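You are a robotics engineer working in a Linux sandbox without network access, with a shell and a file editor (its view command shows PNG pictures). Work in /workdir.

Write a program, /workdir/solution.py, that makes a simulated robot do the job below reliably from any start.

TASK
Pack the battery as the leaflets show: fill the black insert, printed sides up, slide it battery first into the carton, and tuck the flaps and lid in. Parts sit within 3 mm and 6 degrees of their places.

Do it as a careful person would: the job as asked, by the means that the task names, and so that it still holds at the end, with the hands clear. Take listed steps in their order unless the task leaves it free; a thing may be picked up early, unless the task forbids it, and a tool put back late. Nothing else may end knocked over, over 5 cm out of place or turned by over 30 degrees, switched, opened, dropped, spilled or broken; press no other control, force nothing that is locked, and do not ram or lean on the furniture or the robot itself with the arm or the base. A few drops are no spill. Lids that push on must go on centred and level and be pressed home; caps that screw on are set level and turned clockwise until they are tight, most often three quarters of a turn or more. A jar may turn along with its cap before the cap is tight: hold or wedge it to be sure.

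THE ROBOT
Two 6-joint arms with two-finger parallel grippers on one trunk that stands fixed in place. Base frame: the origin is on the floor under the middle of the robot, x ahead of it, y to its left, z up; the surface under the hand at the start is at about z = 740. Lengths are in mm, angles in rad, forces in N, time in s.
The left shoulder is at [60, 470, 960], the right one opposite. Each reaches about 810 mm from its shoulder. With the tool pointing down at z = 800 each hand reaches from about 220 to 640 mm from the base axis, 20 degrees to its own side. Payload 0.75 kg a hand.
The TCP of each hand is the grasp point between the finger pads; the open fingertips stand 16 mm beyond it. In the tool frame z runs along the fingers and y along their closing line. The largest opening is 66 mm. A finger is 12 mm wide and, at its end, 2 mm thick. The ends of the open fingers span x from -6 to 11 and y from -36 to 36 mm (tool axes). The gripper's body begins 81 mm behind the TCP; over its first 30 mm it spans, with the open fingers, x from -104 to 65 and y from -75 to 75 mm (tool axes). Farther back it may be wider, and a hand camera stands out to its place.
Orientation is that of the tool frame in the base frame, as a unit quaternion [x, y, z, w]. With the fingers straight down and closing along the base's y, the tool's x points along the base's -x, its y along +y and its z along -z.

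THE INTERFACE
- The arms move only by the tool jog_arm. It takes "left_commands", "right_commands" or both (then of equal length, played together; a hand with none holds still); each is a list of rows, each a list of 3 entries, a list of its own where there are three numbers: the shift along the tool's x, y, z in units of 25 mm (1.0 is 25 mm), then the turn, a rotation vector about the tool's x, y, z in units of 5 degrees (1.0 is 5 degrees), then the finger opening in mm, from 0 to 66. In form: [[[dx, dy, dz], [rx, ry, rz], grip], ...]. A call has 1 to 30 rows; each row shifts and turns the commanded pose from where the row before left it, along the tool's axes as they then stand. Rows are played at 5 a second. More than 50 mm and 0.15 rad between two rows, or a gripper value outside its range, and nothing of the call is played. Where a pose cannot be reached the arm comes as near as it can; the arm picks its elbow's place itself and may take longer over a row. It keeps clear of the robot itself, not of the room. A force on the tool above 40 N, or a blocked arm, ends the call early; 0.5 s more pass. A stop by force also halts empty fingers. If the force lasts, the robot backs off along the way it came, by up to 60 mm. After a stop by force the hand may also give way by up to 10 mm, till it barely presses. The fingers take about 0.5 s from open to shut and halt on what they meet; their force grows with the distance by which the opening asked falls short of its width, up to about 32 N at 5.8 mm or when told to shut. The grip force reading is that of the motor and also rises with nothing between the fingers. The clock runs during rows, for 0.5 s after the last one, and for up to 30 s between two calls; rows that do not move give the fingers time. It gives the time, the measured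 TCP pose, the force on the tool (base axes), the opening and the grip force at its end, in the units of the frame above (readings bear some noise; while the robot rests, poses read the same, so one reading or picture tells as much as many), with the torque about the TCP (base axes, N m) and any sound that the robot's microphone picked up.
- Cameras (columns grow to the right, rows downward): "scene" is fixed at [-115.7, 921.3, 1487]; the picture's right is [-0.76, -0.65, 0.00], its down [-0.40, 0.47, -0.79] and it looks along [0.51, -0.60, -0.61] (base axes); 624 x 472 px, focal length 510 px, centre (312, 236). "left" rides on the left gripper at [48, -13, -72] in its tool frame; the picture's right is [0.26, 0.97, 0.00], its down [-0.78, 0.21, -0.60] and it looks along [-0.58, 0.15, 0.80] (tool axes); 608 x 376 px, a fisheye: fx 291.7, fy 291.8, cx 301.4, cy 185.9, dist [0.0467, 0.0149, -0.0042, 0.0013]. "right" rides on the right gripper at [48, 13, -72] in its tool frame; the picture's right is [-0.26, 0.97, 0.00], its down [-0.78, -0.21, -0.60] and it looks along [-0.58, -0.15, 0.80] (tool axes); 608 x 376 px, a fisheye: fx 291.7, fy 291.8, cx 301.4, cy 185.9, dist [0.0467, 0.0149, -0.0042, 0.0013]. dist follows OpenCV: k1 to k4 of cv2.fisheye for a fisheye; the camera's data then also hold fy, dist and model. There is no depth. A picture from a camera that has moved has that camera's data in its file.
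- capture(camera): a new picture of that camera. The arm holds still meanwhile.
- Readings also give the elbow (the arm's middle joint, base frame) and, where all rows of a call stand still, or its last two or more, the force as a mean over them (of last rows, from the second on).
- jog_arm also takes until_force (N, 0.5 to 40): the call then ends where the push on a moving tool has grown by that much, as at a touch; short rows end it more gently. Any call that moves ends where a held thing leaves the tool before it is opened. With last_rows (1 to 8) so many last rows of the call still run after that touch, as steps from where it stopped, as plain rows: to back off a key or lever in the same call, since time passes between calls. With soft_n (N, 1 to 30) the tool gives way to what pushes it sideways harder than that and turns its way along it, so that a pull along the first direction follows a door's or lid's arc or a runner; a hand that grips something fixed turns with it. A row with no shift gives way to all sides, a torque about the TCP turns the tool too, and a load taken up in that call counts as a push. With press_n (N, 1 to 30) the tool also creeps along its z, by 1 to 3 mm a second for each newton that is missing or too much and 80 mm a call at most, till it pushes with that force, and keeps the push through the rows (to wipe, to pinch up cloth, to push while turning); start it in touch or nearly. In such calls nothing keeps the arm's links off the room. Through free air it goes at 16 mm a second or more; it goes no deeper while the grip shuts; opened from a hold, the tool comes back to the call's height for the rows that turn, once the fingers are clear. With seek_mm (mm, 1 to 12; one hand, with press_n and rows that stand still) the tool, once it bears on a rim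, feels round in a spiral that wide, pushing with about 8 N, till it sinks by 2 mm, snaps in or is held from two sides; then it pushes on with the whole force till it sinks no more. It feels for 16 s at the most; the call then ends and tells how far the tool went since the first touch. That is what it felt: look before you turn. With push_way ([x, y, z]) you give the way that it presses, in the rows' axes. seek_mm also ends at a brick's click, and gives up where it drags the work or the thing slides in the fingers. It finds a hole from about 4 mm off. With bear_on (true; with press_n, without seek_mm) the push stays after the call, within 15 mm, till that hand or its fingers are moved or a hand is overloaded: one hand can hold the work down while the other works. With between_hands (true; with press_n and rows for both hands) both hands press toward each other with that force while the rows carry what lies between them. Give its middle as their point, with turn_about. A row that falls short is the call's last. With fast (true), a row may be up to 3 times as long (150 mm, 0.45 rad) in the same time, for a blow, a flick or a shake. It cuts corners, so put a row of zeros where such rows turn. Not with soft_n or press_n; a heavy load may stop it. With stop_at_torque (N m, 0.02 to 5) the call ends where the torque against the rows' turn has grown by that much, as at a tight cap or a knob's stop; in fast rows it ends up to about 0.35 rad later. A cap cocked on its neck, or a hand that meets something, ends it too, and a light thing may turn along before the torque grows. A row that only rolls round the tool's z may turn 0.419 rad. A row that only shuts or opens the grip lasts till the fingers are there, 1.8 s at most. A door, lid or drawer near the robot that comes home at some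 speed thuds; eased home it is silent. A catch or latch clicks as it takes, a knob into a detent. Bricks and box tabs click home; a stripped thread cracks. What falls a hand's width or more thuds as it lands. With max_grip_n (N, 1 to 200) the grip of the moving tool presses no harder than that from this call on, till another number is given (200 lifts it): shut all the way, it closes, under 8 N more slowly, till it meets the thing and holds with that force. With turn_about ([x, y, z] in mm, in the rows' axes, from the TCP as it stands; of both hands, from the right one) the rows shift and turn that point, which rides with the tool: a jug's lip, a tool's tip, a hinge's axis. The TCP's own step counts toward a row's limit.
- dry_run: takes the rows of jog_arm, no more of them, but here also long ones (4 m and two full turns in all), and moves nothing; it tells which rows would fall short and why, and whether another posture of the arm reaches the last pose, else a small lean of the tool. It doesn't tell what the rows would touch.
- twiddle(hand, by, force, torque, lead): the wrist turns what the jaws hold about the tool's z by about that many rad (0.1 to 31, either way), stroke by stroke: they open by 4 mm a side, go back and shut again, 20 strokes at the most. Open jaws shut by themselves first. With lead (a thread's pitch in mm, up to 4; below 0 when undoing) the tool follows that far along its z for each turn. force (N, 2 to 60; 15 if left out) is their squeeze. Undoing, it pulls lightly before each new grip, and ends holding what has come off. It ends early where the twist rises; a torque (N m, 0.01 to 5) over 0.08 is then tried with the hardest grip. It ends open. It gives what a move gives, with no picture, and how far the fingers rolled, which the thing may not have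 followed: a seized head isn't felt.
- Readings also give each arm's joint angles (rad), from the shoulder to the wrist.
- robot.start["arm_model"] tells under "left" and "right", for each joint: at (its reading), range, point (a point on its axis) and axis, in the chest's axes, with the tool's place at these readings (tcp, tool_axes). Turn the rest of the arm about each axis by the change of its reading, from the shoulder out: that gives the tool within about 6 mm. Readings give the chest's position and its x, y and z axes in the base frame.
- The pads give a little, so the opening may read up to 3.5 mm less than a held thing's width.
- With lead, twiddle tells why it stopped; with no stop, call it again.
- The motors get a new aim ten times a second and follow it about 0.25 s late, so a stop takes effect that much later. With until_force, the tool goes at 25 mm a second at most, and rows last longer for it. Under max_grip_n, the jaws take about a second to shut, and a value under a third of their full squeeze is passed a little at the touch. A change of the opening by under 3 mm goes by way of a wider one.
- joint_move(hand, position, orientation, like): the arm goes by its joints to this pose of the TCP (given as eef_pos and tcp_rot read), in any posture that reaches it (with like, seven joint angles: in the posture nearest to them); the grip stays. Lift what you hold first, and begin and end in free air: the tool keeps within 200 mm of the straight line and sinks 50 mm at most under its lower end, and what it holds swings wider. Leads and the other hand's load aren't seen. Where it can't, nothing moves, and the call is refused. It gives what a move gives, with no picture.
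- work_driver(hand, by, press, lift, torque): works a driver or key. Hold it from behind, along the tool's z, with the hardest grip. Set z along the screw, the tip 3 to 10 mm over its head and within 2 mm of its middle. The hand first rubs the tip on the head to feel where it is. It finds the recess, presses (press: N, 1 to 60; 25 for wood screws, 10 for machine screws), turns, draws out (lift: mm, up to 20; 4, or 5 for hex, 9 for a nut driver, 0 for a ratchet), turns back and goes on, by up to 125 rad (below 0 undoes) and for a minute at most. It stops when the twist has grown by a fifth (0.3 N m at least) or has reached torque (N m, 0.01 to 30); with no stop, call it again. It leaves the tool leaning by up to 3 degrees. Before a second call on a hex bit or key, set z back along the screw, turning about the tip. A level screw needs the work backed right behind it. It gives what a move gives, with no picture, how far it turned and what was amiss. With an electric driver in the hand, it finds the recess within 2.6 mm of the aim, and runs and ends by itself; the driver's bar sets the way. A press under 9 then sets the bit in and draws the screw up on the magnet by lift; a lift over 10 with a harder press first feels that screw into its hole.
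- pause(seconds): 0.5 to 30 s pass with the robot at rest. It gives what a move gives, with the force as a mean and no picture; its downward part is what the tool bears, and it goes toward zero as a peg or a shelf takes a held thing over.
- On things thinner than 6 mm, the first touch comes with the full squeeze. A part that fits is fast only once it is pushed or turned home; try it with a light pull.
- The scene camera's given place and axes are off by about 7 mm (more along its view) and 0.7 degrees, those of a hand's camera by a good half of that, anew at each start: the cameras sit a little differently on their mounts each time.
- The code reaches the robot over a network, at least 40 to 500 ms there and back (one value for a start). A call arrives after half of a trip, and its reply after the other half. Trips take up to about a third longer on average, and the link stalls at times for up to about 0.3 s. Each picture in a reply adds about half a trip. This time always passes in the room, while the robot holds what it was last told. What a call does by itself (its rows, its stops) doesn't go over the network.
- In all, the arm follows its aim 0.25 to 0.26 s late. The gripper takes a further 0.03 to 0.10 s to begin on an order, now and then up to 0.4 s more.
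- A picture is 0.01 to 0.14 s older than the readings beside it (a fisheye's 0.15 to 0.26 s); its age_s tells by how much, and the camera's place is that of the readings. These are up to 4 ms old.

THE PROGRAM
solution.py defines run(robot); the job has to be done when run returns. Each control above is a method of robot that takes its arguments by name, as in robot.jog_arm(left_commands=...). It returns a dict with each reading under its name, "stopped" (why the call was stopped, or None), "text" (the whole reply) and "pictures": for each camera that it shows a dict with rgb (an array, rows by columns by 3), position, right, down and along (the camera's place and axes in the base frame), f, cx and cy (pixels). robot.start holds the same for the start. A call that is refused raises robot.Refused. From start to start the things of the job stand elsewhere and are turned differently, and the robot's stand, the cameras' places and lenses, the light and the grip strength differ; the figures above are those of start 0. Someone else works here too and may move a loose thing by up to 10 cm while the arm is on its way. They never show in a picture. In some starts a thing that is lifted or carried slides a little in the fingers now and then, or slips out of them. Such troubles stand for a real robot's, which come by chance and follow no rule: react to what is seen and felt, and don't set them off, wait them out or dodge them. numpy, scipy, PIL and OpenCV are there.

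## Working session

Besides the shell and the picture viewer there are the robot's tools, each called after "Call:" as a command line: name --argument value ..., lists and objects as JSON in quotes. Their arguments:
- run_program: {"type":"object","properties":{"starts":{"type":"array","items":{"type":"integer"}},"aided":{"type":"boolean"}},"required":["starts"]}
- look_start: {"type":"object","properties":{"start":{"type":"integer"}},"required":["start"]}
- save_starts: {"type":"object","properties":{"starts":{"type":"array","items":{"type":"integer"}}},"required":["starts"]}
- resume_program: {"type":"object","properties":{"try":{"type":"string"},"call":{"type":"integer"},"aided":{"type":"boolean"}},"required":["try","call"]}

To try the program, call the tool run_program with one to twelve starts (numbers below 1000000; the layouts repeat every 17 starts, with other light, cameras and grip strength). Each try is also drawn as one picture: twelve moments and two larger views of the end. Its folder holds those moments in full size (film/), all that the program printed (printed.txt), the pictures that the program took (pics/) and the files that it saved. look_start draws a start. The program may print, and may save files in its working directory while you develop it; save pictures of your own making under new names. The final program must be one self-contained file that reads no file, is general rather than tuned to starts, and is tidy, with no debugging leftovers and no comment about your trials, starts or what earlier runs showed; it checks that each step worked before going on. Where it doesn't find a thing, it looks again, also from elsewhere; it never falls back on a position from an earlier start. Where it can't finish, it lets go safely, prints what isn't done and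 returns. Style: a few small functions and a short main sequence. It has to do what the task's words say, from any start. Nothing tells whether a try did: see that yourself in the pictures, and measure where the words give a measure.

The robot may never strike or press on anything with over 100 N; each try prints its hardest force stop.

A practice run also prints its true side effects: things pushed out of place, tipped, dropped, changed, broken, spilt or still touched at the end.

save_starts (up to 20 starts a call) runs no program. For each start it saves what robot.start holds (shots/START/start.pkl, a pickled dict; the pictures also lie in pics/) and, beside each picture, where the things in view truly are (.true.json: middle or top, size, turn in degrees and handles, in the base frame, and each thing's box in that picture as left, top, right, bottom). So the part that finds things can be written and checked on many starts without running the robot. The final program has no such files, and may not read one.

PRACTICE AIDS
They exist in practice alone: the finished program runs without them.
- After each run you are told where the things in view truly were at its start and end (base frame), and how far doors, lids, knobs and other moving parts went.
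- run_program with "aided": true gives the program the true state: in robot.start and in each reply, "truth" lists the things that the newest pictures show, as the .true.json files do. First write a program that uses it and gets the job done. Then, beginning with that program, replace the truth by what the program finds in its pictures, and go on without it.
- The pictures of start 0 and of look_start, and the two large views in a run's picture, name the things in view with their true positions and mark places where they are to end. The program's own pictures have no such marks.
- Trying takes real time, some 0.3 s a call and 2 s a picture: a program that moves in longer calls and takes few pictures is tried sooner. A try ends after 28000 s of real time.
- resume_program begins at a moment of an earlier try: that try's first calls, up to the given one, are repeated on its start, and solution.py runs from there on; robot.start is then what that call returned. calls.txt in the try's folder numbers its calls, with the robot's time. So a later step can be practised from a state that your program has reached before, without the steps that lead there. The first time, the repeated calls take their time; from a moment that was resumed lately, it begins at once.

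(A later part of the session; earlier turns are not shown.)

```bash
cd /workdir && cat src/a_core.py src/b_arm.py src/d_vision.py
```

```text
"""Packs a phone battery: fills the insert, slides it into the carton and shuts the carton.

Poses are 4x4 matrices in mm; their angles are in degrees, the joints' in rad. A hand's frame
lies midway between its fingertips, with z up along the fingers, y along their closing line
and the camera on the -x side. A thing's frame lies in the middle of its underside.
"""
import itertools
from collections import namedtuple
from contextlib import suppress

import cv2
import numpy as np
from numpy.linalg import inv, norm
from scipy.signal import fftconvolve
from scipy.spatial.transform import Rotation


class Trouble(Exception):
    """A step that could not be done."""


# ---------------------------------------------------------------- poses

def pose(x=0, y=0, z=0, roll=0, pitch=0, yaw=0):
    T = np.eye(4)
    T[:3, :3] = Rotation.from_euler("xyz", [roll, pitch, yaw], degrees=True).as_matrix()
    T[:3, 3] = x, y, z
    return T


def motion(twist):
    """The pose of a shift and a rotation vector."""
    T = np.eye(4)
    T[:3, :3] = Rotation.from_rotvec(twist[3:], degrees=True).as_matrix()
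    T[:3, 3] = twist[:3]
    return T


def between(A, B):
    """The shift and rotation vector that lead from pose A to pose B, in A's axes."""
    T = inv(A) @ B
    return np.r_[T[:3, 3], Rotation.from_matrix(T[:3, :3]).as_rotvec(degrees=True)]


def apply(T, points):
    return np.asarray(points, float) @ T[:3, :3].T + T[:3, 3]


def heading(T):
    return np.degrees(np.arctan2(T[1, 0], T[0, 0]))


def level(T):
    return pose(*T[:3, 3], yaw=heading(T))


def up(T, height):
    return pose(z=height) @ T


# ---------------------------------------------------------------- the arms' geometry

SIDE = {"left": 1, "right": -1}
UPPER_ARM, FOREARM = np.array([59.55, 0, 300]), 300
JOINTS = [((0, 0, 0), 2), ((0, 0, 0), 1), (UPPER_ARM, 1), ((FOREARM, 0, 0), 0), ((0, 0, 0), 1), ((0, 0, 0), 0)]
LOWEST, HIGHEST = np.array([[-2.9, -1.7, -1.15, -2.9, .12, -3], [2.9, 1.18, 1.48, 2.9, 2.16, 3]])
TIPS = pose(215.8, 0, -3.1, pitch=-90)      # the hand's frame, from the wrist
TCP = pose(3.1, 0, 16, pitch=180)           # the robot's tool frame, from the hand's


def shoulder(side):
    return pose(60, 470 * SIDE[side], 960)


def links(side, q):
    """The frames of the six joints and, last, of the hand."""
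    frames = [shoulder(side)]
    for (place, axis), angle in zip(JOINTS, q):
        frames.append(frames[-1] @ motion(np.r_[place, np.eye(3)[axis] * np.degrees(angle)]))
    return frames[1:] + [frames[-1] @ TIPS]


def joints(side, hand):
    """The joint angles of a hand pose; beyond reach the arm is stretched toward it."""
    wrist = inv(shoulder(side)) @ hand @ inv(TIPS)
    x, y, z = wrist[:3, 3]
    waist, out, span, upper = np.arctan2(y, x), np.hypot(x, y), norm([x, y, z]), norm(UPPER_ARM)
    rise = np.arctan2(z, out) + np.arccos(min((upper**2 + span**2 - FOREARM**2) / (2 * upper * span), 1))
    lift = np.arctan2(UPPER_ARM[2], UPPER_ARM[0]) - rise
    droop = -np.arctan2(z - upper * np.sin(rise), out - upper * np.cos(rise))
    M = Rotation.from_euler("ZY", [waist, droop]).as_matrix().T @ wrist[:3, :3]
    return np.array([waist, lift, droop - lift, np.arctan2(M[1, 0], -M[2, 0]),
                     np.arccos(np.clip(M[0, 0], -1, 1)), np.arctan2(M[0, 1], M[0, 2])])


def jacobian(side, q, frame):
    """How a frame that rides on the hand moves, in its own axes, for each joint."""
    columns = []
    for link, (_, axis) in zip(links(side, q), JOINTS):
        seen = inv(frame) @ link
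        columns.append(np.r_[np.cross(seen[:3, 3], seen[:3, axis]), np.degrees(seen[:3, axis])])
    return np.array(columns).T


def sag_and_friction(side, q):
    """How far each joint's aim must lead it to bear the arm's weight, and to get it moving."""
    frames = links(side, q)
    lever = np.array([[np.cross(link[:3, axis], frames[k][:3, 3] - link[:3, 3])[2] for k in (2, 3, 6)]
                      for link, (_, axis) in zip(frames, JOINTS)])
    weight = np.array([[0, 0, 0], [.014, .027, .011], [0, .008, .0245], [0, 0, .022], [0, 0, .022], [0, 0, 0]])
    sag = (lever * weight).sum(1)
    return sag / 1000, np.array([4.5, 1.6 + .53 * abs(sag[1]), 5.8, .5, .5, 3.5]) / 1000


# ---------------------------------------------------------------- moving

class Arm:
    """One arm. Its joints read off by `offsets`, which the pictures correct as the job goes on."""

    def __init__(self, robot, side):
        self.robot, self.side, s = robot, side, SIDE[side]
        self.offsets = np.zeros(6)
        self.trim = np.zeros((2, 6))
        self.camera = TCP @ pose(48, -12.8 * s, -71.8)
        self.camera[:3, :3] = TCP[:3, :3] @ Rotation.from_matrix(np.transpose(
            [[.2562 * s, .9666, 0], [-.7755, .2056 * s, -.5968], [-.577, .1527 * s, .8024]])).as_matrix()
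        self.camera_doubt = np.diag([3, 3, 4, .25, .25, .25]) ** 2
        self.grip, self.travel, self.calibrated = 66, 0, False
        self.load, self.hold = None, None           # the thing in the hand, and its pose there
        self.read(robot.start)
        self.aim = self.q

    def read(self, reply):
        s = SIDE[self.side]
        angles = np.array(reply[self.side + "_joint angles"])[[0, 1, 3, 4, 5, 6]]
        self.q = angles * [-s, 1, 1, -s, 1, -s] - [0, 0, np.pi / 2, 0, 0, 0]
        self.width = reply[self.side + "_gripper_width"]

    def correct(self, change):
        self.offsets = self.offsets + change

    @property
    def pose(self):
        return links(self.side, self.q + self.offsets)[-1]

    def solve(self, target):
        return joints(self.side, target) - self.offsets

    def slack(self, *targets):
        """How far the joints stay from their ends at these poses; below zero one is out of reach."""
        q = np.array([self.solve(target) for target in targets])
        return np.minimum(q - LOWEST, HIGHEST - q).min()

    def jump(self, target):
        """Go through free air by the joints; this also sets the robot's aim to a known pose."""
        self.aim = self.solve(target)
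        tool = links(self.side, self.aim)[-1] @ TCP
        self.travel += norm(between(self.pose, target)[:3])
        self.read(self.robot.joint_move(hand=self.side, position=tool[:3, 3].tolist(),
                                        orientation=Rotation.from_matrix(tool[:3, :3]).as_quat().tolist()))

    def send(self, aims, **options):
        """Play joint aims as rows, with more rows where a step is too long."""
        tools = [links(self.side, self.aim)[-1] @ TCP]
        for aim in aims:
            size = norm(between(tools[-1], links(self.side, aim)[-1] @ TCP) / [40, 40, 40, 7.5, 7.5, 7.5])
            tools += [links(self.side, q)[-1] @ TCP for q in np.linspace(self.aim, aim, 2 + int(size))[1:]]
            self.aim = aim
        steps = [between(a, b) for a, b in zip(tools, tools[1:])]
        rows = [[(step[:3] / 25).tolist(), (step[3:] / 5).tolist(), self.grip] for step in steps]
        for chunk in np.array_split(np.arange(len(rows)), 1 + (len(rows) - 1) // 30):
            reply = self.robot.jog_arm(**{self.side + "_commands": [rows[i] for i in chunk]}, **options)
            self.read(reply)
            if reply["stopped"] or "out of reach" in reply["text"]:
                self.aim = self.q + sag_and_friction(self.side, self.q)[0]
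                raise Trouble("the arm was stopped: %s" % (reply["stopped"] or "out of reach"))

    def follow(self, path, free=True):
        """Go through joint readings, each joint led by its sag and friction, and end at ease."""
        aims, at, way = [], self.q, np.zeros(6)
        for q in path:
            way = np.where(abs(q - at) > 6e-4, np.sign(q - at), way)
            at = np.where(abs(q - at) > 6e-4, q, at)
            sag, friction = sag_and_friction(self.side, q)
            aims.append(q + sag + self.trim[0] + way * (friction + self.trim[1]))
        self.send(aims + 2 * aims[-1:] + [q + sag + self.trim[0]])
        miss = np.clip(path[-1] - self.q, -.01, .01) * free
        self.trim = np.clip(self.trim + [.2 * miss * abs(way), .04 * miss * way], [[-.005], [-.002]], [[.005], [.002]])

    def move(self, *targets, step=25, free=True):
        """Move the fingertips in straight lines, by about `step` mm a row."""
        if self.slack(*targets) < -.02:
            raise Trouble("a place is out of the arm's reach")
        path, start = [self.q], self.pose
        for target in targets:
            first, last = path[-1] + self.offsets, joints(self.side, target)
            length = max(norm(between(start, target)[:3]), 220 * abs(last - first).max())
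            for share in .5 - .5 * np.cos(np.linspace(0, np.pi, 2 + int(1.4 * length / step))[1:]):
                hand = links(self.side, first + share * (last - first))[-1]
                hand[:3, 3] = start[:3, 3] + share * (target - start)[:3, 3]
                path.append(self.solve(hand).clip(LOWEST, HIGHEST))
            start, self.travel = target, self.travel + length
        self.follow(path[1:], free)

    def settle(self, target, within=.3):
        """Bring the fingertips to a place: to its height with the whole arm, the rest of the way with the wrist."""
        for _ in range(8):
            if (abs(target - self.pose)[:3, 3] < [2, 2, .6]).all() and norm(between(target, self.pose)[3:]) < .8:
                break
            self.follow([self.solve(target)])
        if norm((target - self.pose)[:3, 3]) > 5:
            raise Trouble("the hand has met something")
        for _ in range(10):
            miss = (target - self.pose)[:2, 3]
            if abs(miss).max() < within:
                break
            sway = (self.pose[:3, :3] @ jacobian(self.side, self.q, self.pose)[:3])[:2, 3:5]
            self.send([self.aim + np.r_[0, 0, 0, np.linalg.solve(sway, .6 * miss), 0]])

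    def holds(self):
        """Whether something keeps the fingers from shutting as far as they were told."""
        self.send([self.aim] * 3)
        return self.width > self.grip + 2

    def fingers(self, opening, force=200, rows=3):
        self.grip = float(np.clip(opening, 0, 66))
        self.send([self.aim] * rows, max_grip_n=force)


# ---------------------------------------------------------------- seeing

class View:
    """A picture of a hand's camera, with the parts that the fingers hide."""

    def __init__(self, arm, picture):
        self.arm, self.lens = arm, picture
        self.rgb = cv2.GaussianBlur(picture["rgb"].astype(np.float32), (0, 0), .7)
        self.layers = np.dstack([self.rgb, tones(self.rgb)[..., 1]]).astype(np.float32)
        self.light = cv2.GaussianBlur(255 * (picture["rgb"] / 255) ** 2.2, (0, 0), .7).astype(np.float32)
        self.clear = np.zeros(self.rgb.shape[:2], np.uint8)
        self.clear[4:-4, 4:-4] = 1

    @property
    def pose(self):
        return self.arm.pose @ self.arm.camera

    def pixels(self, T, points):
        """Where points show that are given in a frame T, which is given in the camera's."""
        points, lens = apply(T, points), self.lens
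        out = np.hypot(points[..., 0], points[..., 1]) + 1e-9
        angle = np.arctan2(out, points[..., 2])
        bent = angle * np.polyval([*lens["dist"][::-1], 1], angle**2)
        return points[..., :2] * (bent / out)[..., None] * [lens["f"], lens["fy"]] + [lens["cx"], lens["cy"]]

    def hide(self, T, corners):
        points = np.array([a + share * (b - a) for a in corners for b in corners for share in (0, .25, .5)])
        hull = cv2.convexHull(self.pixels(T, points).astype(np.int32))
        cv2.fillConvexPoly(self.clear, hull, 0)
        cv2.polylines(self.clear, [hull], True, 0, 7)

    def sample(self, image, pixels):
        pixels = pixels.astype(np.float32)
        return cv2.remap(image, pixels[..., 0], pixels[..., 1], cv2.INTER_LINEAR)

    def colours(self, frame, points):
        """The colours at points that are given in a frame."""
        return self.sample(self.rgb, self.pixels(inv(self.pose) @ frame, points))

    def feel_edges(self, T, edges, radius):
        """Search across each edge point: gives its pixel, its normal, the way to the edge, and whether it shows."""
        points, along, contrast, facing = np.split(edges, [3, 6, 10], axis=1)
        at = self.pixels(T, points)
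        normal = (self.pixels(T, points + .1 * along) - at)[:, ::-1] * [-1, 1]
        normal /= norm(normal, axis=1, keepdims=True)
        steps = np.arange(-radius - 1, radius + 1.1, .5)
        line = at[:, None] + steps[:, None] * normal[:, None]
        clear = self.sample(self.clear, line)
        layers, light = (np.gradient(self.sample(image, line), .5, axis=1) * clear[..., None] for image in (self.layers, self.light))
        slope, fine = (layers * contrast[:, None]).sum(2), (light * contrast[:, None, :3]).sum(2)
        by_hue = contrast[:, 3] > 0
        slope[by_hue] += (layers[by_hue] @ BRIGHTER / 2).clip(0)
        fine[by_hue] = norm(layers[by_hue, :, :3], axis=2)
        best = (np.minimum(slope, .3 + .1 * slope) * (1 - .4 * (steps / radius)**2)).argmax(1)
        way, peak = steps[best], slope[np.arange(len(at)), best]
        for _ in range(3):
            weight = fine.clip(0)**2 * np.exp(-(steps - way[:, None])**2 / 3) + 1e-9
            way = weight @ steps / weight.sum(1)
        glare = (self.sample(self.rgb, line).min((1, 2)) > 245) & (contrast.sum(1) < 0)
        shows = (((inv(T)[:3, 3] - points) * facing).sum(1) > 0) & (clear[:, len(steps) // 2] > 0) & ~glare
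        return at, normal, np.where(peak > .06, way, 99), shows

    def descend(self, T, edges, doubt, radius, twist):
        """Fit a pose to the edges within so many pixels: gives the motion to it and how well that is known."""
        for radius in [*np.geomspace(radius, 2, 6).round(), 2]:
            at, normal, way, shows = self.feel_edges(T @ motion(twist), edges, radius)
            slopes = np.array([((self.pixels(T @ motion(twist + step), edges[:, :3]) - at) * normal).sum(1) * 100
                               for step in np.eye(6) / 100]).T
            step = np.zeros(6)
            for spread in np.geomspace(radius / 2, max(radius / 6, .6), 6):
                weight = shows / (1 + ((way - slopes @ step) / spread)**2)**2 / max(1, spread)**2
                known = slopes.T @ (slopes * weight[:, None])
                step = np.linalg.solve(known + inv(doubt), slopes.T @ (weight * way) - inv(doubt) @ twist)
            twist = twist + step
        return twist, known

    def align(self, T, edges, doubt, reach, least, start=np.zeros(6)):
        """The best fit from a start and from `reach` mm around it, a near one first: its agreement, its motion, and what it tells."""
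        fits, expected = [], min(least, self.feel_edges(T @ motion(start), edges, 2)[3].sum())
        for x, y, share in ((0, 0, .1), (0, 0, 1), (0, 0, .4), (1, 0, .7), (-1, 0, .7), (0, 1, .7), (0, -1, .7)):
            radius = 2 + share * reach * 290 / norm(T[:3, 3])
            twist, known = self.descend(T, edges, doubt, radius, start + [x * reach, y * reach, 0, 0, 0, 0])
            fits.append((self.agreement(T @ motion(twist), edges, max(expected, least / 2)) - norm((twist - start)[:3]) / 80, twist, known))
            if fits[-1][0] > .9:
                break
        _, twist, known = max(fits, key=lambda fit: fit[0])
        return self.agreement(T @ motion(twist), edges, least), twist, known

    def agreement(self, T, edges, least=1):
        """The share of the edge points in view, so many at the least, that the picture bears out along and across."""
        near = max(1, 160 / norm(T[:3, 3]))
        *_, way, shows = self.feel_edges(T, edges, round(2 * near))
        met, along = shows & (abs(way) < 1.3 * near), abs(edges[:, 3]) > .7
        return min(met.sum() / max(shows.sum(), least), *[(met[some].sum() + 8) / (shows[some].sum() + 8) for some in (along, ~along)])

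    def share(self, T, shape, margin=0):
        """How much of a thing's top, and of a margin around it, is in clear view."""
        top = (grid(3, 1 / 6) + [0, 0, 1]) * (shape.size + [2 * margin, 2 * margin, 0])
        return self.sample(self.clear, self.pixels(T, top)).mean()

    def candidates(self, shape, middle, reach, count=6):
        """The poses within reach of a place at which the picture, seen from above, is most like the shape's drawing."""
        scale = max(shape.size) / 32
        half = int(max(np.hypot(box[1], box[3]) for box, _ in shape.drawing) / scale) + 2
        span, yaws = int(reach / scale), np.arange(0, 360, 6)
        pixels = self.pixels(inv(self.pose) @ pose(*middle + [0, 0, shape.size[2]]), grid(half + span, scale))
        image, clear = tones(self.sample(self.rgb, pixels)), self.sample(self.clear, pixels)[..., None]
        scores = np.array([likeness(image, clear, shape, apply(pose(yaw=-yaw), grid(half, scale))) for yaw in yaws])
        found = []
        while scores.max() > .4 and len(found) < count:
            turn, row, column = np.unravel_index(scores.argmax(), scores.shape)
            found.append(pose(*middle + grid(span, scale)[row, column], yaw=yaws[turn]))
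            scores[abs((yaws - yaws[turn] + 180) % 360 - 180) < 120, max(row - 8, 0):row + 9, max(column - 8, 0):column + 9] = 0
        return found


def grid(half, scale):
    steps = np.arange(-half, half + 1) * scale
    return np.dstack([*np.meshgrid(steps, steps), np.zeros((len(steps), len(steps)))])


def tones(rgb):
    """Brightness and two hues, of which a shadow changes only the first."""
    return np.log(np.add(rgb, 15) / 115) @ np.array([[1 / 3, -1.5, 1], [1 / 3, 3, 0], [1 / 3, -1.5, -1]])


def likeness(image, clear, shape, points):
    """The correlation of a shape's drawing with an image at each place, over the image's clear parts."""
    def total(a, b):
        return fftconvolve(a.astype(np.float32), b[::-1, ::-1].astype(np.float32), "valid", axes=(0, 1))

    def spread(squares, sums):
        return (squares - sums**2 / count).sum(2).clip(0) + .002 * count[..., 0]

    paint, inside = np.zeros(points.shape), np.zeros((*points.shape[:2], 1))
    for box, colour in shape.drawing:
        paint[within(points, box)], inside[within(points, box)] = tones(colour), 1
    image, count = image * clear, total(clear, inside).clip(0) + 1
    seen, drawn = total(image, inside), total(clear, paint)
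    shared = (total(image, paint) - seen * drawn / count).sum(2) * np.sqrt(count[..., 0] / inside.sum())
    return shared / np.sqrt(spread(total(image**2, inside), seen) * spread(total(clear, paint**2), drawn))


LEVEL = np.diag([15, 15, .5, .15, .15, 8]) ** 2     # the doubt about a thing that lies flat at a known height
ASTRAY = np.diag([15, 15, 8, 8, 8, 8]) ** 2         # about one that fell or was moved
TIPPED = np.diag([5, 2, 2, .4, 4, 1.5]) ** 2        # and about the insert as it hangs out of the carton


class Thing:
    """A thing of the job. Its `home` is where it last lay flat, a part's `seat` its place in the insert."""

    def __init__(self, shape, place, seat=None):
        self.shape, self.pose, self.home, self.seat = shape, place, place, seat
        self.doubt, self.lost, self.seated, self.grips_tried = LEVEL, False, False, []

    def correct(self, change):
        self.pose = self.pose @ motion(change)


class Belief:
    """A Kalman filter over the arms' joint offsets and the poses of the things that lie still."""

    def __init__(self, arms):
        """At first the hands may be turned by some degrees from their readings, but shifted by little."""
        self.members, self.doubt = [], np.zeros((0, 0))
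        for arm in arms:
            usual = shoulder(arm.side) @ pose(420, 0, -150)
            shift = jacobian(arm.side, joints(arm.side, usual), usual @ TCP)[:3]
            self.forget(arm, inv(np.eye(6) / .06**2 + shift.T @ shift / 5**2))

    def rows(self, member):
        return np.eye(len(self.doubt))[6 * self.members.index(member):][:6]

    def forget(self, member, doubt):
        if member not in self.members:
            self.members.append(member)
            self.doubt = np.pad(self.doubt, (0, 6))
        rows = self.rows(member)
        others = np.eye(len(self.doubt)) - rows.T @ rows
        self.doubt = others @ self.doubt @ others + rows.T @ doubt @ rows

    def age(self, arm):
        """The offsets hold less well the farther the arm has gone since its last picture."""
        rows = self.rows(arm)
        self.doubt += rows.T @ rows * (.001**2 + .00025**2 * arm.travel)
        arm.travel = 0

    def slopes(self, arm, place):
        """How a pose that the arm's camera sees hangs on its offsets; at the bare readings, so that the same view always tells the same."""
        return jacobian(arm.side, arm.q, links(arm.side, arm.q)[-1] @ inv(arm.pose) @ place) @ self.rows(arm)

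    def spread(self, arm, place):
        """The doubt that the arm's offsets cast on a pose that its camera sees."""
        slopes = self.slopes(arm, place)
        return slopes @ self.doubt @ slopes.T

    def take_in(self, view, thing, twist, known, sure):
        """Correct the arm and the things by a fit. One far from what was expected counts only if it is sure."""
        link = self.rows(thing) - self.slopes(view.arm, thing.pose @ motion(twist))
        noise = inv(known + 1e-4 * np.eye(6)) + np.diag([.1, .1, .15, .08, .08, .05])**2
        for moved in (False, True):
            weight = inv(link @ self.doubt @ link.T + noise)
            if moved or twist @ weight @ twist < 25:
                break
            if not sure:
                return False
            self.forget(thing, thing.doubt)
        gain = self.doubt @ link.T @ weight
        self.doubt = self.doubt - gain @ link @ self.doubt
        for member, change in zip(self.members, (gain @ twist).reshape(-1, 6)):
            member.correct(change)
        return True
```

```bash
cd /workdir && cat src/f_cell.py src/e_grips.py
```

```text
# ---------------------------------------------------------------- finding, picking and placing

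LOOKOUTS = (390, 430), (480, 220), (320, 200), (300, -30), (450, 0), (300, 400), (470, 480), (380, 110)
VANTAGES = [pose(x, y, 940, pitch=32, yaw=90) for x in range(260, 560, 20) for y in range(-100, 560, 20)]
FIRST_LOOKS = {"left": ((-10, 170, 32, 90), (-140, 170, 32, 90), (-70, 130, 32, 90)),
               "right": ((-30, 180, 32, -90), (-30, 110, 20, -50), (-30, 110, 32, -90), (-30, 140, 38, -110))}
IN_HAND = np.diag([2.5, .4, 1.2, 1, 3, .5]) ** 2
IN_POCKET = np.diag([3, 3, 3, 5, 5, 3]) ** 2
SEATED = {STRIP: (1.85, 2), BOOKLET: (2.6, 1.6), BATTERY: (2.6, 3.6)}   # how far a part may seem off its seat, and a corner over it


class Cell:
    """The two arms and what is known of the things around them."""

    def __init__(self, robot):
        self.robot = robot
        self.left, self.right = Arm(robot, "left"), Arm(robot, "right")
        self.belief = Belief([self.left, self.right])
        self.carton = Thing(CARTON, pose(390, 430, FIXTURE))
        self.insert = Thing(INSERT, pose(300, 80, TABLE))
        self.rest = Thing(REST, pose(470, 100, TABLE))
        self.parts = []
        self.right.jump(pose(330, -430, 990))
        self.left.jump(pose(390, 430, 960, pitch=32, yaw=90))

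    def look(self, arm):
        """Take a picture; open, empty fingers in it also tell where the camera sits on the hand."""
        view = View(arm, self.robot.capture(camera=arm.side)["pictures"][arm.side])
        unsure = arm.camera_doubt[2, 2] ** .5
        if arm.load is None and arm.width > 30 and unsure > .12:
            twist, known = view.descend(inv(arm.camera), finger_edges(arm.width), arm.camera_doubt, 2 + 6 * unsure, np.zeros(6))
            if view.agreement(inv(arm.camera) @ motion(twist), finger_edges(arm.width)) > .7:
                arm.camera, arm.camera_doubt = inv(motion(twist)) @ arm.camera, inv(inv(arm.camera_doubt) + known)
        for hull in finger_hulls(arm.width):
            view.hide(inv(arm.camera), hull)
        self.belief.age(arm)
        return view

    def place(self, part):
        return self.insert.pose @ part.seat if part.seated else part.pose

    def lose(self, thing):
        """Note that a thing has to be found again."""
        thing.pose, thing.doubt, thing.lost, thing.seated = self.place(thing), ASTRAY, True, False

    def on_insert(self, place, margin=0):
        middle = (inv(self.insert.pose) @ place)[None, :3, 3]
        return INSERT.top(middle, margin)[0] > 0 and middle[0, 2] > -2

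    def under_carton(self, place):
        middle = (inv(self.carton.pose) @ place)[None, :3, 3]
        return CARTON.top(middle)[0] > 0 and middle[0, 2] < -10

    def clearance(self, points, *but):
        """How high points stand over the table and over the things on it."""
        gaps = [points[:, 2] - TABLE]
        for thing in (self.rest, self.insert, *self.parts):
            if thing in self.belief.members and not thing.lost and thing not in but:
                local = apply(inv(self.place(thing)), points)
                gaps.append(local[:, 2] - thing.shape.top(local))
        return np.min(gaps, axis=0)

    def edges(self, thing, place, marks=False):
        """The edges, or only the marks, that a thing shows at a place."""
        edges = thing.shape.marks if marks else thing.shape.on_black if self.on_insert(place) else thing.shape.edges
        if thing is not self.insert:
            return edges
        return edges[CARTON.top(apply(inv(self.carton.pose) @ place, edges[:, :3]), 8) < 0]

    def track(self, view, thing, reach=5, start=np.zeros(6)):
        """Correct a thing's pose from a picture; tells whether the thing shows near where it was."""
        T, edges = inv(view.pose) @ thing.pose, self.edges(thing, thing.pose)
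        fit, twist, known = view.align(T, edges, thing.doubt + self.belief.spread(view.arm, thing.pose), reach, 45, start)
        return fit > .55 and self.belief.take_in(view, thing, twist, known, view.agreement(T @ motion(twist), edges, 65) > .8)

    def detect(self, view, thing):
        """Where a thing may lie in a picture, best first: how well it fits, how much of it shows, and its pose."""
        found, shape = [], thing.shape
        for place in [thing.pose] + view.candidates(shape, np.r_[view.pose[:2, 3], thing.pose[2, 3]], 170 + shape.size.max() / 2):
            T = inv(view.pose) @ place
            if len(self.edges(thing, place, True)) and not self.under_carton(place):
                fit, twist, _ = view.align(T, self.edges(thing, place), thing.doubt + self.belief.spread(view.arm, place),
                                           shape.size.max() / 14, 45)
                found.append(((fit + view.agreement(T @ motion(twist), self.edges(thing, place, True), 20)) / 2,
                              view.share(T @ motion(twist), shape), place @ motion(twist * (thing.doubt.diagonal() > 1))))
        return sorted(found, key=lambda entry: -entry[0])

    def adopt(self, view, thing, place):
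        """Take a thing to be at a new place; a stray one that nearly lies flat on something is taken to do so."""
        flat = level(place)
        gaps = self.clearance(apply(flat, grid(2, 1 / 5).reshape(-1, 3) * thing.shape.size), thing, *self.parts)
        if thing.lost and place[2, 2] > .998 and abs(gaps.min()) < 4 and gaps[12] < gaps.min() + 1:
            place, thing.doubt = up(flat, -gaps.min()), LEVEL
        thing.pose = place
        self.belief.forget(thing, thing.doubt)
        return self.track(view, thing, 12) and self.track(view, thing)

    def spot(self, view, thing, reach=8):
        """Track a thing, if need be from where a search of the picture finds it nearby."""
        if self.track(view, thing, reach):
            return True
        if view.share(inv(view.pose) @ thing.pose, thing.shape) > .3:
            for fit, _, place in self.detect(view, thing):
                off = between(thing.pose, place)
                if fit > .83 and norm(off[:3]) < 45 and norm(off[3:]) < 20 and self.track(view, thing, 8, off):
                    return self.track(view, thing)
        return False

    def sight(self, view, thing, reach=8):
        """Correct the pose of a thing that must be in view, near where it was."""
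        if not self.spot(view, thing, reach):
            self.lose(thing)
            raise Trouble("the %s is not where it was" % thing.shape.name)

    def search(self, thing, wanted=lambda place: True):
        """Look for a thing from above: where it was, where something like it shows, and all over; gives the last view."""
        arm, shape, was = self.left, thing.shape, thing.pose
        hints = [was] + [pose(x, y, was[2, 3], yaw=90) for x, y in sorted(LOOKOUTS, key=lambda spot: norm(spot - was[:2, 3]))]
        spots = [spot for spot in VANTAGES if arm.slack(spot) > .1]
        for turn in range(14):
            view = self.look(arm)
            for other in (self.carton, self.insert, self.rest):
                in_view = view.share(inv(view.pose) @ other.pose, other.shape) > .25
                if other is not thing and other in self.belief.members and in_view and not other.lost:
                    self.spot(view, other, 10)
            found = [entry for entry in self.detect(view, thing) if entry[0] > .73 and wanted(entry[2])]
            for fit, share, place in sorted(found, key=lambda entry: norm((entry[2] - was)[:3, 3]) / 300 - entry[0]):
                if fit > .84 - .006 * turn and share > .8 and self.adopt(view, thing, place):
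                    thing.lost = False
                    return view
                if turn % 3 != 2:
                    hints.insert(0, place)
                    break
            hint = hints.pop(0) if hints else was
            best = max(spots, key=lambda spot: view.share(inv(spot @ arm.camera) @ hint, shape, 20) - norm((spot - hint)[:3, 3]) / 500)
            spots = [spot for spot in spots if norm((spot - best)[:3, 3]) > 30]
            self.travel(arm, best)
        raise Trouble("the %s was not found" % shape.name)

    def calibrate(self, arm, thing):
        """Let an arm look at a thing from two places, which tells how far its hand is turned from the readings."""
        spots = [pose(*thing.pose[:3, 3] + [0, y, z], pitch=pitch, yaw=yaw) for y, z, pitch, yaw in FIRST_LOOKS[arm.side]]
        for spot in [spot for spot in spots if arm.slack(spot) > .05][:2]:
            self.travel(arm, spot)
            self.sight(self.look(arm), thing, 10)
        arm.calibrated = True

    def way_out(self, place, shape):
        """The shift that takes a load out from under the carton's open lid and away from the robot's stand."""
        points, at = apply(place, grid(4, 1 / 8).reshape(-1, 3) * shape.size), mouth(self.carton)
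        x, y, z = apply(inv(at), points).T
        back = (y + 45)[(abs(x) < 65) & (y < 20) & (z < -10)].max(initial=0)
        return pose(*[max(0, PLATFORM[0] + 4 - points[:, 0].min()), 0, 0] - back * at[:3, 1])

    def travel(self, arm, target, height=800):
        """Go to a pose through free air; the other arm makes room, and the hand turns where nothing is near."""
        other = self.right if arm is self.left else self.left
        if other.pose[2, 3] < 980:
            other.move(up(other.pose, max(0, 830 - other.pose[2, 3])), pose(330, 430 * SIDE[other.side], 990))
        start, turns = arm.pose, abs(arm.solve(target)[5] - arm.q[5]) > .6
        if arm.load:
            start = self.way_out(start @ arm.hold, arm.load.shape) @ start
        way = [up(T, max(0, (810 if turns else height) - T[2, 3])) for T in (start, target)]
        if turns:
            lane = [pose(np.clip(T[0, 3], 325, max(325, self.rest.pose[0, 3] - 45)) - T[0, 3]) @ T for T in way]
            way[1:1] = [T for T in lane if arm.slack(T) > 0]
        arm.move(start, *way, target, step=4 if arm.load is self.insert and self.parts[0].seated else 25)

    def choose(self, thing, ways, *goals):
        """The merit of the best way to take a thing and hold it at its goals, the arm, and the grip."""
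        best = -np.inf, None, None
        for way in sorted(ways, key=lambda way: way.awkwardness):
            if AT_EASE - way.awkwardness > best[0]:
                grip = self.fit_in(thing, way)
                for arm, cost in ((self.left, grip.awkwardness), (self.right, grip.awkwardness + 4)):
                    merit = min(ease(arm, place @ grip.hand, self.rest) for place in (self.place(thing), *goals)) - cost
                    best = max(best, (merit, arm, grip), key=lambda option: option[0])
        return best

    def reach(self, thing, ways, *goals):
        """The best arm, ready for work, and its grip."""
        merit, arm, grip = self.choose(thing, ways, *goals)
        if merit == -np.inf:
            self.lose(thing)
            raise Trouble("the %s is out of reach" % thing.shape.name)
        if not arm.calibrated:
            self.calibrate(arm, self.insert)
        return arm, grip

    def fit_in(self, thing, grip):
        """A grip raised till the fingertips just bear on what is there; that and earlier tries count against it."""
        tips = apply(grip.hand, fingertips(grip.width + 3, grip.opening))
        raised = max(0, -1.2 - self.clearance(apply(self.place(thing), tips)).min())
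        misses = grip.force > 0 and tips[:, 2].min() + raised > thing.shape.size[2] - 2.2
        tries = sum(norm(between(grip.hand, hand)) < 14 for hand in thing.grips_tried)
        return grip._replace(hand=up(grip.hand, raised), awkwardness=np.inf if misses else grip.awkwardness + 6 * raised + 4 * tries)

    def grasp(self, thing, ways, goal):
        """Grip a thing so that it can be brought to its goal; gives the arm."""
        earlier = thing.grips_tried
        for height in (70, 25) if thing.doubt is LEVEL else (70, 60, 25):
            if height > 50:
                thing.grips_tried = earlier
                arm, grip = self.reach(thing, ways, goal)
                thing.grips_tried = [*earlier, grip.hand]
            arm.grip = 66
            self.travel(arm, up(thing.pose @ grip.hand, height), 800 if height > 50 else 0)
            view = self.look(arm)
            if thing is not self.insert:
                self.track(view, self.insert if self.on_insert(thing.pose, 30) else self.rest, height / 6)
            self.sight(view, thing, height / 6)
        hand = thing.pose @ self.fit_in(thing, grip).hand
        arm.fingers(grip.opening)
        arm.move(hand @ pose(z=12), hand @ pose(z=4), step=8)
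        arm.settle(hand @ pose(z=4), .6)
        for _ in range(3):
            arm.move(hand, step=2, free=False)
            if (arm.pose - hand)[2, 3] < .7:
                break
        arm.fingers(grip.width - 6, grip.force, rows=6)
        arm.load, arm.hold = thing, inv(arm.pose) @ thing.pose
        arm.hold[1, 3] = inv(grip.hand)[1, 3]
        if thing.doubt is LEVEL:
            thing.home = thing.pose
        return arm

    def pick(self, thing, ways, goal):
        arm = self.grasp(thing, ways, goal)
        arm.move(up(arm.pose, 9), step=8)
        self.check_hold(arm, False)
        return arm

    def check_hold(self, arm, strict=True):
        """See how the hand holds its load; gives the view, with the load left out."""
        view, shape = self.look(arm), arm.load.shape
        if abs(arm.width - arm.grip - 4.5) > 3.5:
            raise Trouble("the %s is not held" % shape.name)
        slopes = np.array([between(arm.hold, motion(step) @ arm.hold) * 100 for step in np.eye(6) / 100]).T
        edges = self.edges(arm.load, arm.pose @ arm.hold) if shape is INSERT else shape.on_black
        fit, twist, _ = view.align(inv(arm.camera) @ arm.hold, edges, slopes @ IN_HAND @ slopes.T, 5, 36)
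        if fit > .65:
            arm.hold = arm.hold @ motion(twist)
        elif strict:
            raise Trouble("the %s has turned in the fingers" % shape.name)
        view.hide(inv(arm.camera) @ arm.hold, shape.corners)
        return view

    def release_pose(self, arm, place):
        """The hand's pose for letting go of its load at a place, with the fingertips clear of what is there."""
        hand, but = place @ inv(arm.hold), self.parts if arm.load is self.insert else []
        return up(hand, max(.5, 1.6 - self.clearance(apply(hand, fingertips(arm.width, arm.width + 5)), arm.load, *but).min()))

    def release(self, arm, place):
        arm.fingers(arm.width + 5)
        arm.load.pose, arm.load.doubt = place, LEVEL
        self.belief.forget(arm.load, LEVEL)
        arm.load = None
        arm.move(up(arm.pose, 25), step=8)
        arm.fingers(66)

    def put_down(self, arm, place):
        """Set the load down at a free place."""
        arm.load.home = place
        self.travel(arm, up(place, 10) @ inv(arm.hold), 790)
        self.check_hold(arm, False)
        arm.move(self.release_pose(arm, place), step=4, free=False)
        self.release(arm, place)

    def pushes(self, part, shift):
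        """The ways to set the shut fingertips beside a part so that they can push it by a shift, clear of all else."""
        size, way, ways = part.shape.size, np.r_[shift / norm(shift), 0], []
        back = -way @ part.pose[:3, :2]
        rim = apply(part.pose, [*back / abs(2 * back / size[:2]).max(), size[2]])
        for grip in RUBS:
            hand = pose(*rim - 9 * way, yaw=heading(part.pose)) @ grip.hand
            gaps = [self.clearance(apply(hand, fingertips(0, 0)) + far * way, part).min() for far in np.arange(0, norm(shift) + 14, 3)]
            lower = gaps[0] + 1 if gaps[0] < min(gaps) + .3 else min(gaps) - .7
            if min(gaps) > 1.6:
                ways.append(grip._replace(hand=inv(part.pose) @ up(hand, -min(lower, size[2] + 1))))
        return ways

    def stroke(self, part, shifts, ways=()):
        """Set the shut fingertips on a part, or beside it, and take them through shifts of the base frame; gives a last view."""
        upright = inv(self.place(part)) @ level(self.place(part))
        arm, grip = self.reach(part, ways or [way._replace(hand=upright @ way.hand) for way in RUBS])
        arm.grip = 66
        self.travel(arm, up(self.place(part) @ grip.hand, 35))
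        self.sight(self.look(arm), self.insert if part.seated else part)
        hand = self.place(part) @ grip.hand
        arm.fingers(0)
        arm.move(up(hand, 8), step=8)
        arm.move(*[shift @ hand for shift in shifts], step=4, free=False)
        arm.move(up(arm.pose, 35), step=8)
        arm.fingers(66)
        return self.look(arm)

    def let_go(self):
        """Put back what a hand still holds, note where a fallen thing may lie, and draw the hands back."""
        for arm in (self.left, self.right):
            thing = arm.load
            inside = thing and depth(self.carton, arm.pose @ arm.hold) > 0
            if thing and not inside and arm.holds():
                with suppress(Trouble):
                    self.put_down(arm, thing.home)
            if arm.load:
                place, arm.load = arm.pose @ arm.hold, None
                thing.pose = place if inside else pose(*place[:2, 3], TABLE + 8, yaw=heading(place))
                arm.fingers(arm.width + 5)
            if thing:
                self.lose(thing)
            if arm.pose[2, 3] < 870:
                with suppress(Trouble):
                    arm.move(arm.pose @ pose(z=20), free=False)
                arm.jump(up(arm.pose, 880 - arm.pose[2, 3]))
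                arm.fingers(66)
# ---------------------------------------------------------------- choosing an arm and a grip

TABLE, PEDESTALS, FIXTURE = 740, 760.5, 770.5       # the heights at which things lie
PLATFORM = 188, 844                                 # the front and top of the robot's own stand, with a margin
LEAFLETS = 72, .36                                  # how near behind the rest's middle they may stand, and their slope
HAND = np.array([(x, y * side, z) for side in (1, -1) for x, y, z in (
    (-21, 75, 81), (28, 75, 81), (-65, 30, 70), (-45, 30, 70), (60, 25, 97), (118, 25, 111), (-21, 65, 41))])
FINGERTIP = np.vstack([[(-4.8, 0, -.5), (4.8, 0, .3), (-4.8, 3, -.7)], np.linspace((-4.8, 1.6, -.7), (-10.3, 13.2, 27), 19),
                       np.linspace((4.8, 3, .3), (14.4, 3.4, 27), 7)])
AT_EASE = 15                                        # the most that easy reach counts for
Grip = namedtuple("Grip", "hand awkwardness width opening force")


def grips(middle, pitches, shifts, width, openings, force, awkwardness=0):
    """Grips across the y of a pose, with the hand turned round, set off along the thing, leaning or less open."""
    return [Grip(middle @ pose(yaw=turn) @ pose(shift, 0, 4.8 * abs(np.sin(np.radians(pitch))), pitch=pitch),
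                 awkwardness + abs(pitch - 6) * (.25 if pitch >= 0 else .4) + .2 * abs(shift) + (shift < 0) + 3 * (opening < openings[0]),
                 width, opening, force) for turn in (0, 180) for shift in shifts for pitch in pitches for opening in openings]


LEANS = (-20, -10, 0, 10, 20, 27, 33, 38)
GRIPS = {STRIP: grips(pose(z=-1.8), LEANS, (0, 12, -12), 26, (40, 32), 10) + grips(pose(z=-1.8, yaw=90), LEANS, (0,), 48, (62, 54), 10, 22),
         BOOKLET: grips(pose(z=-1, yaw=90), LEANS, (0, 12, 24, -24), 56, (66, 61), 10),
         BATTERY: grips(pose(z=-.5), LEANS[1:5], (0, 20, -20), 37, (51, 43), 15),
         INSERT: grips(pose(12.3, 0, 9.2, yaw=90), LEANS[:5], (0, 10, -10), 16.6, (26,), 200)}
FULL_GRIPS = grips(pose(12.3, 0, 9.2, yaw=90), (0, 5, 10), (0,), 16.6, (26,), 200)
TAIL_GRIPS = grips(pose(86.5, 0, 9.2, yaw=90), (0, 5, 10, 20), (0,), 14.1, (24,), 200)
RUBS = grips(pose(yaw=90), (0, 10, 20), (0,), 0, (0,), 0) + grips(pose(), (0, 10, 20), (0,), 0, (0,), 0)
CIRCLES = [pose(z=-4)] + [pose(7 * np.cos(turn), 7 * np.sin(turn), -4) for turn in np.arange(25) * np.pi / 3]
CONTENTS = [(STRIP, pose(10, 30, 20.5), pose(50, 17.5, 4.2)), (STRIP, pose(10, -30, 20.5), pose(50, -17.5, 4.2)),
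            (BOOKLET, pose(100, 0, 20.5), pose(50, 0, 7.2)), (BATTERY, pose(-90, 0, 20.5), pose(-40.2, 0, 7.1))]


def fingertips(width, opening):
    """The points that the fingertips pass between two widths."""
    return np.vstack([(FINGERTIP + [0, gap / 2, 0]) * [1, side, 1] for gap in np.linspace(width, opening, 4) for side in (1, -1)])


def ease(arm, hand, rest):
    """How well an arm reaches a pose and the air over it; at -inf it doesn't."""
    x, _, z = apply(hand, HAND).T
    behind = apply(inv(rest.pose) @ hand, HAND)[:, 1]
    room = np.min([np.maximum(x - PLATFORM[0], z - PLATFORM[1]), z - PEDESTALS - 8,
                   LEAFLETS[0] + LEAFLETS[1] * (z - TABLE) - behind + 5])
    slack = arm.slack(hand, up(hand, 35)) if room > 0 else 0
    return min(100 * slack, 8 + room, AT_EASE) if slack > .015 else -np.inf


def apart(a, b, gap):
    """Whether the outlines of two things leave a gap."""
    def box(thing):
        return thing.pose[:2, 3].tolist(), (thing.shape.size[:2] + float(gap)).tolist(), heading(thing.pose)
    return cv2.rotatedRectangleIntersection(box(a), box(b))[0] == cv2.INTERSECT_NONE
```

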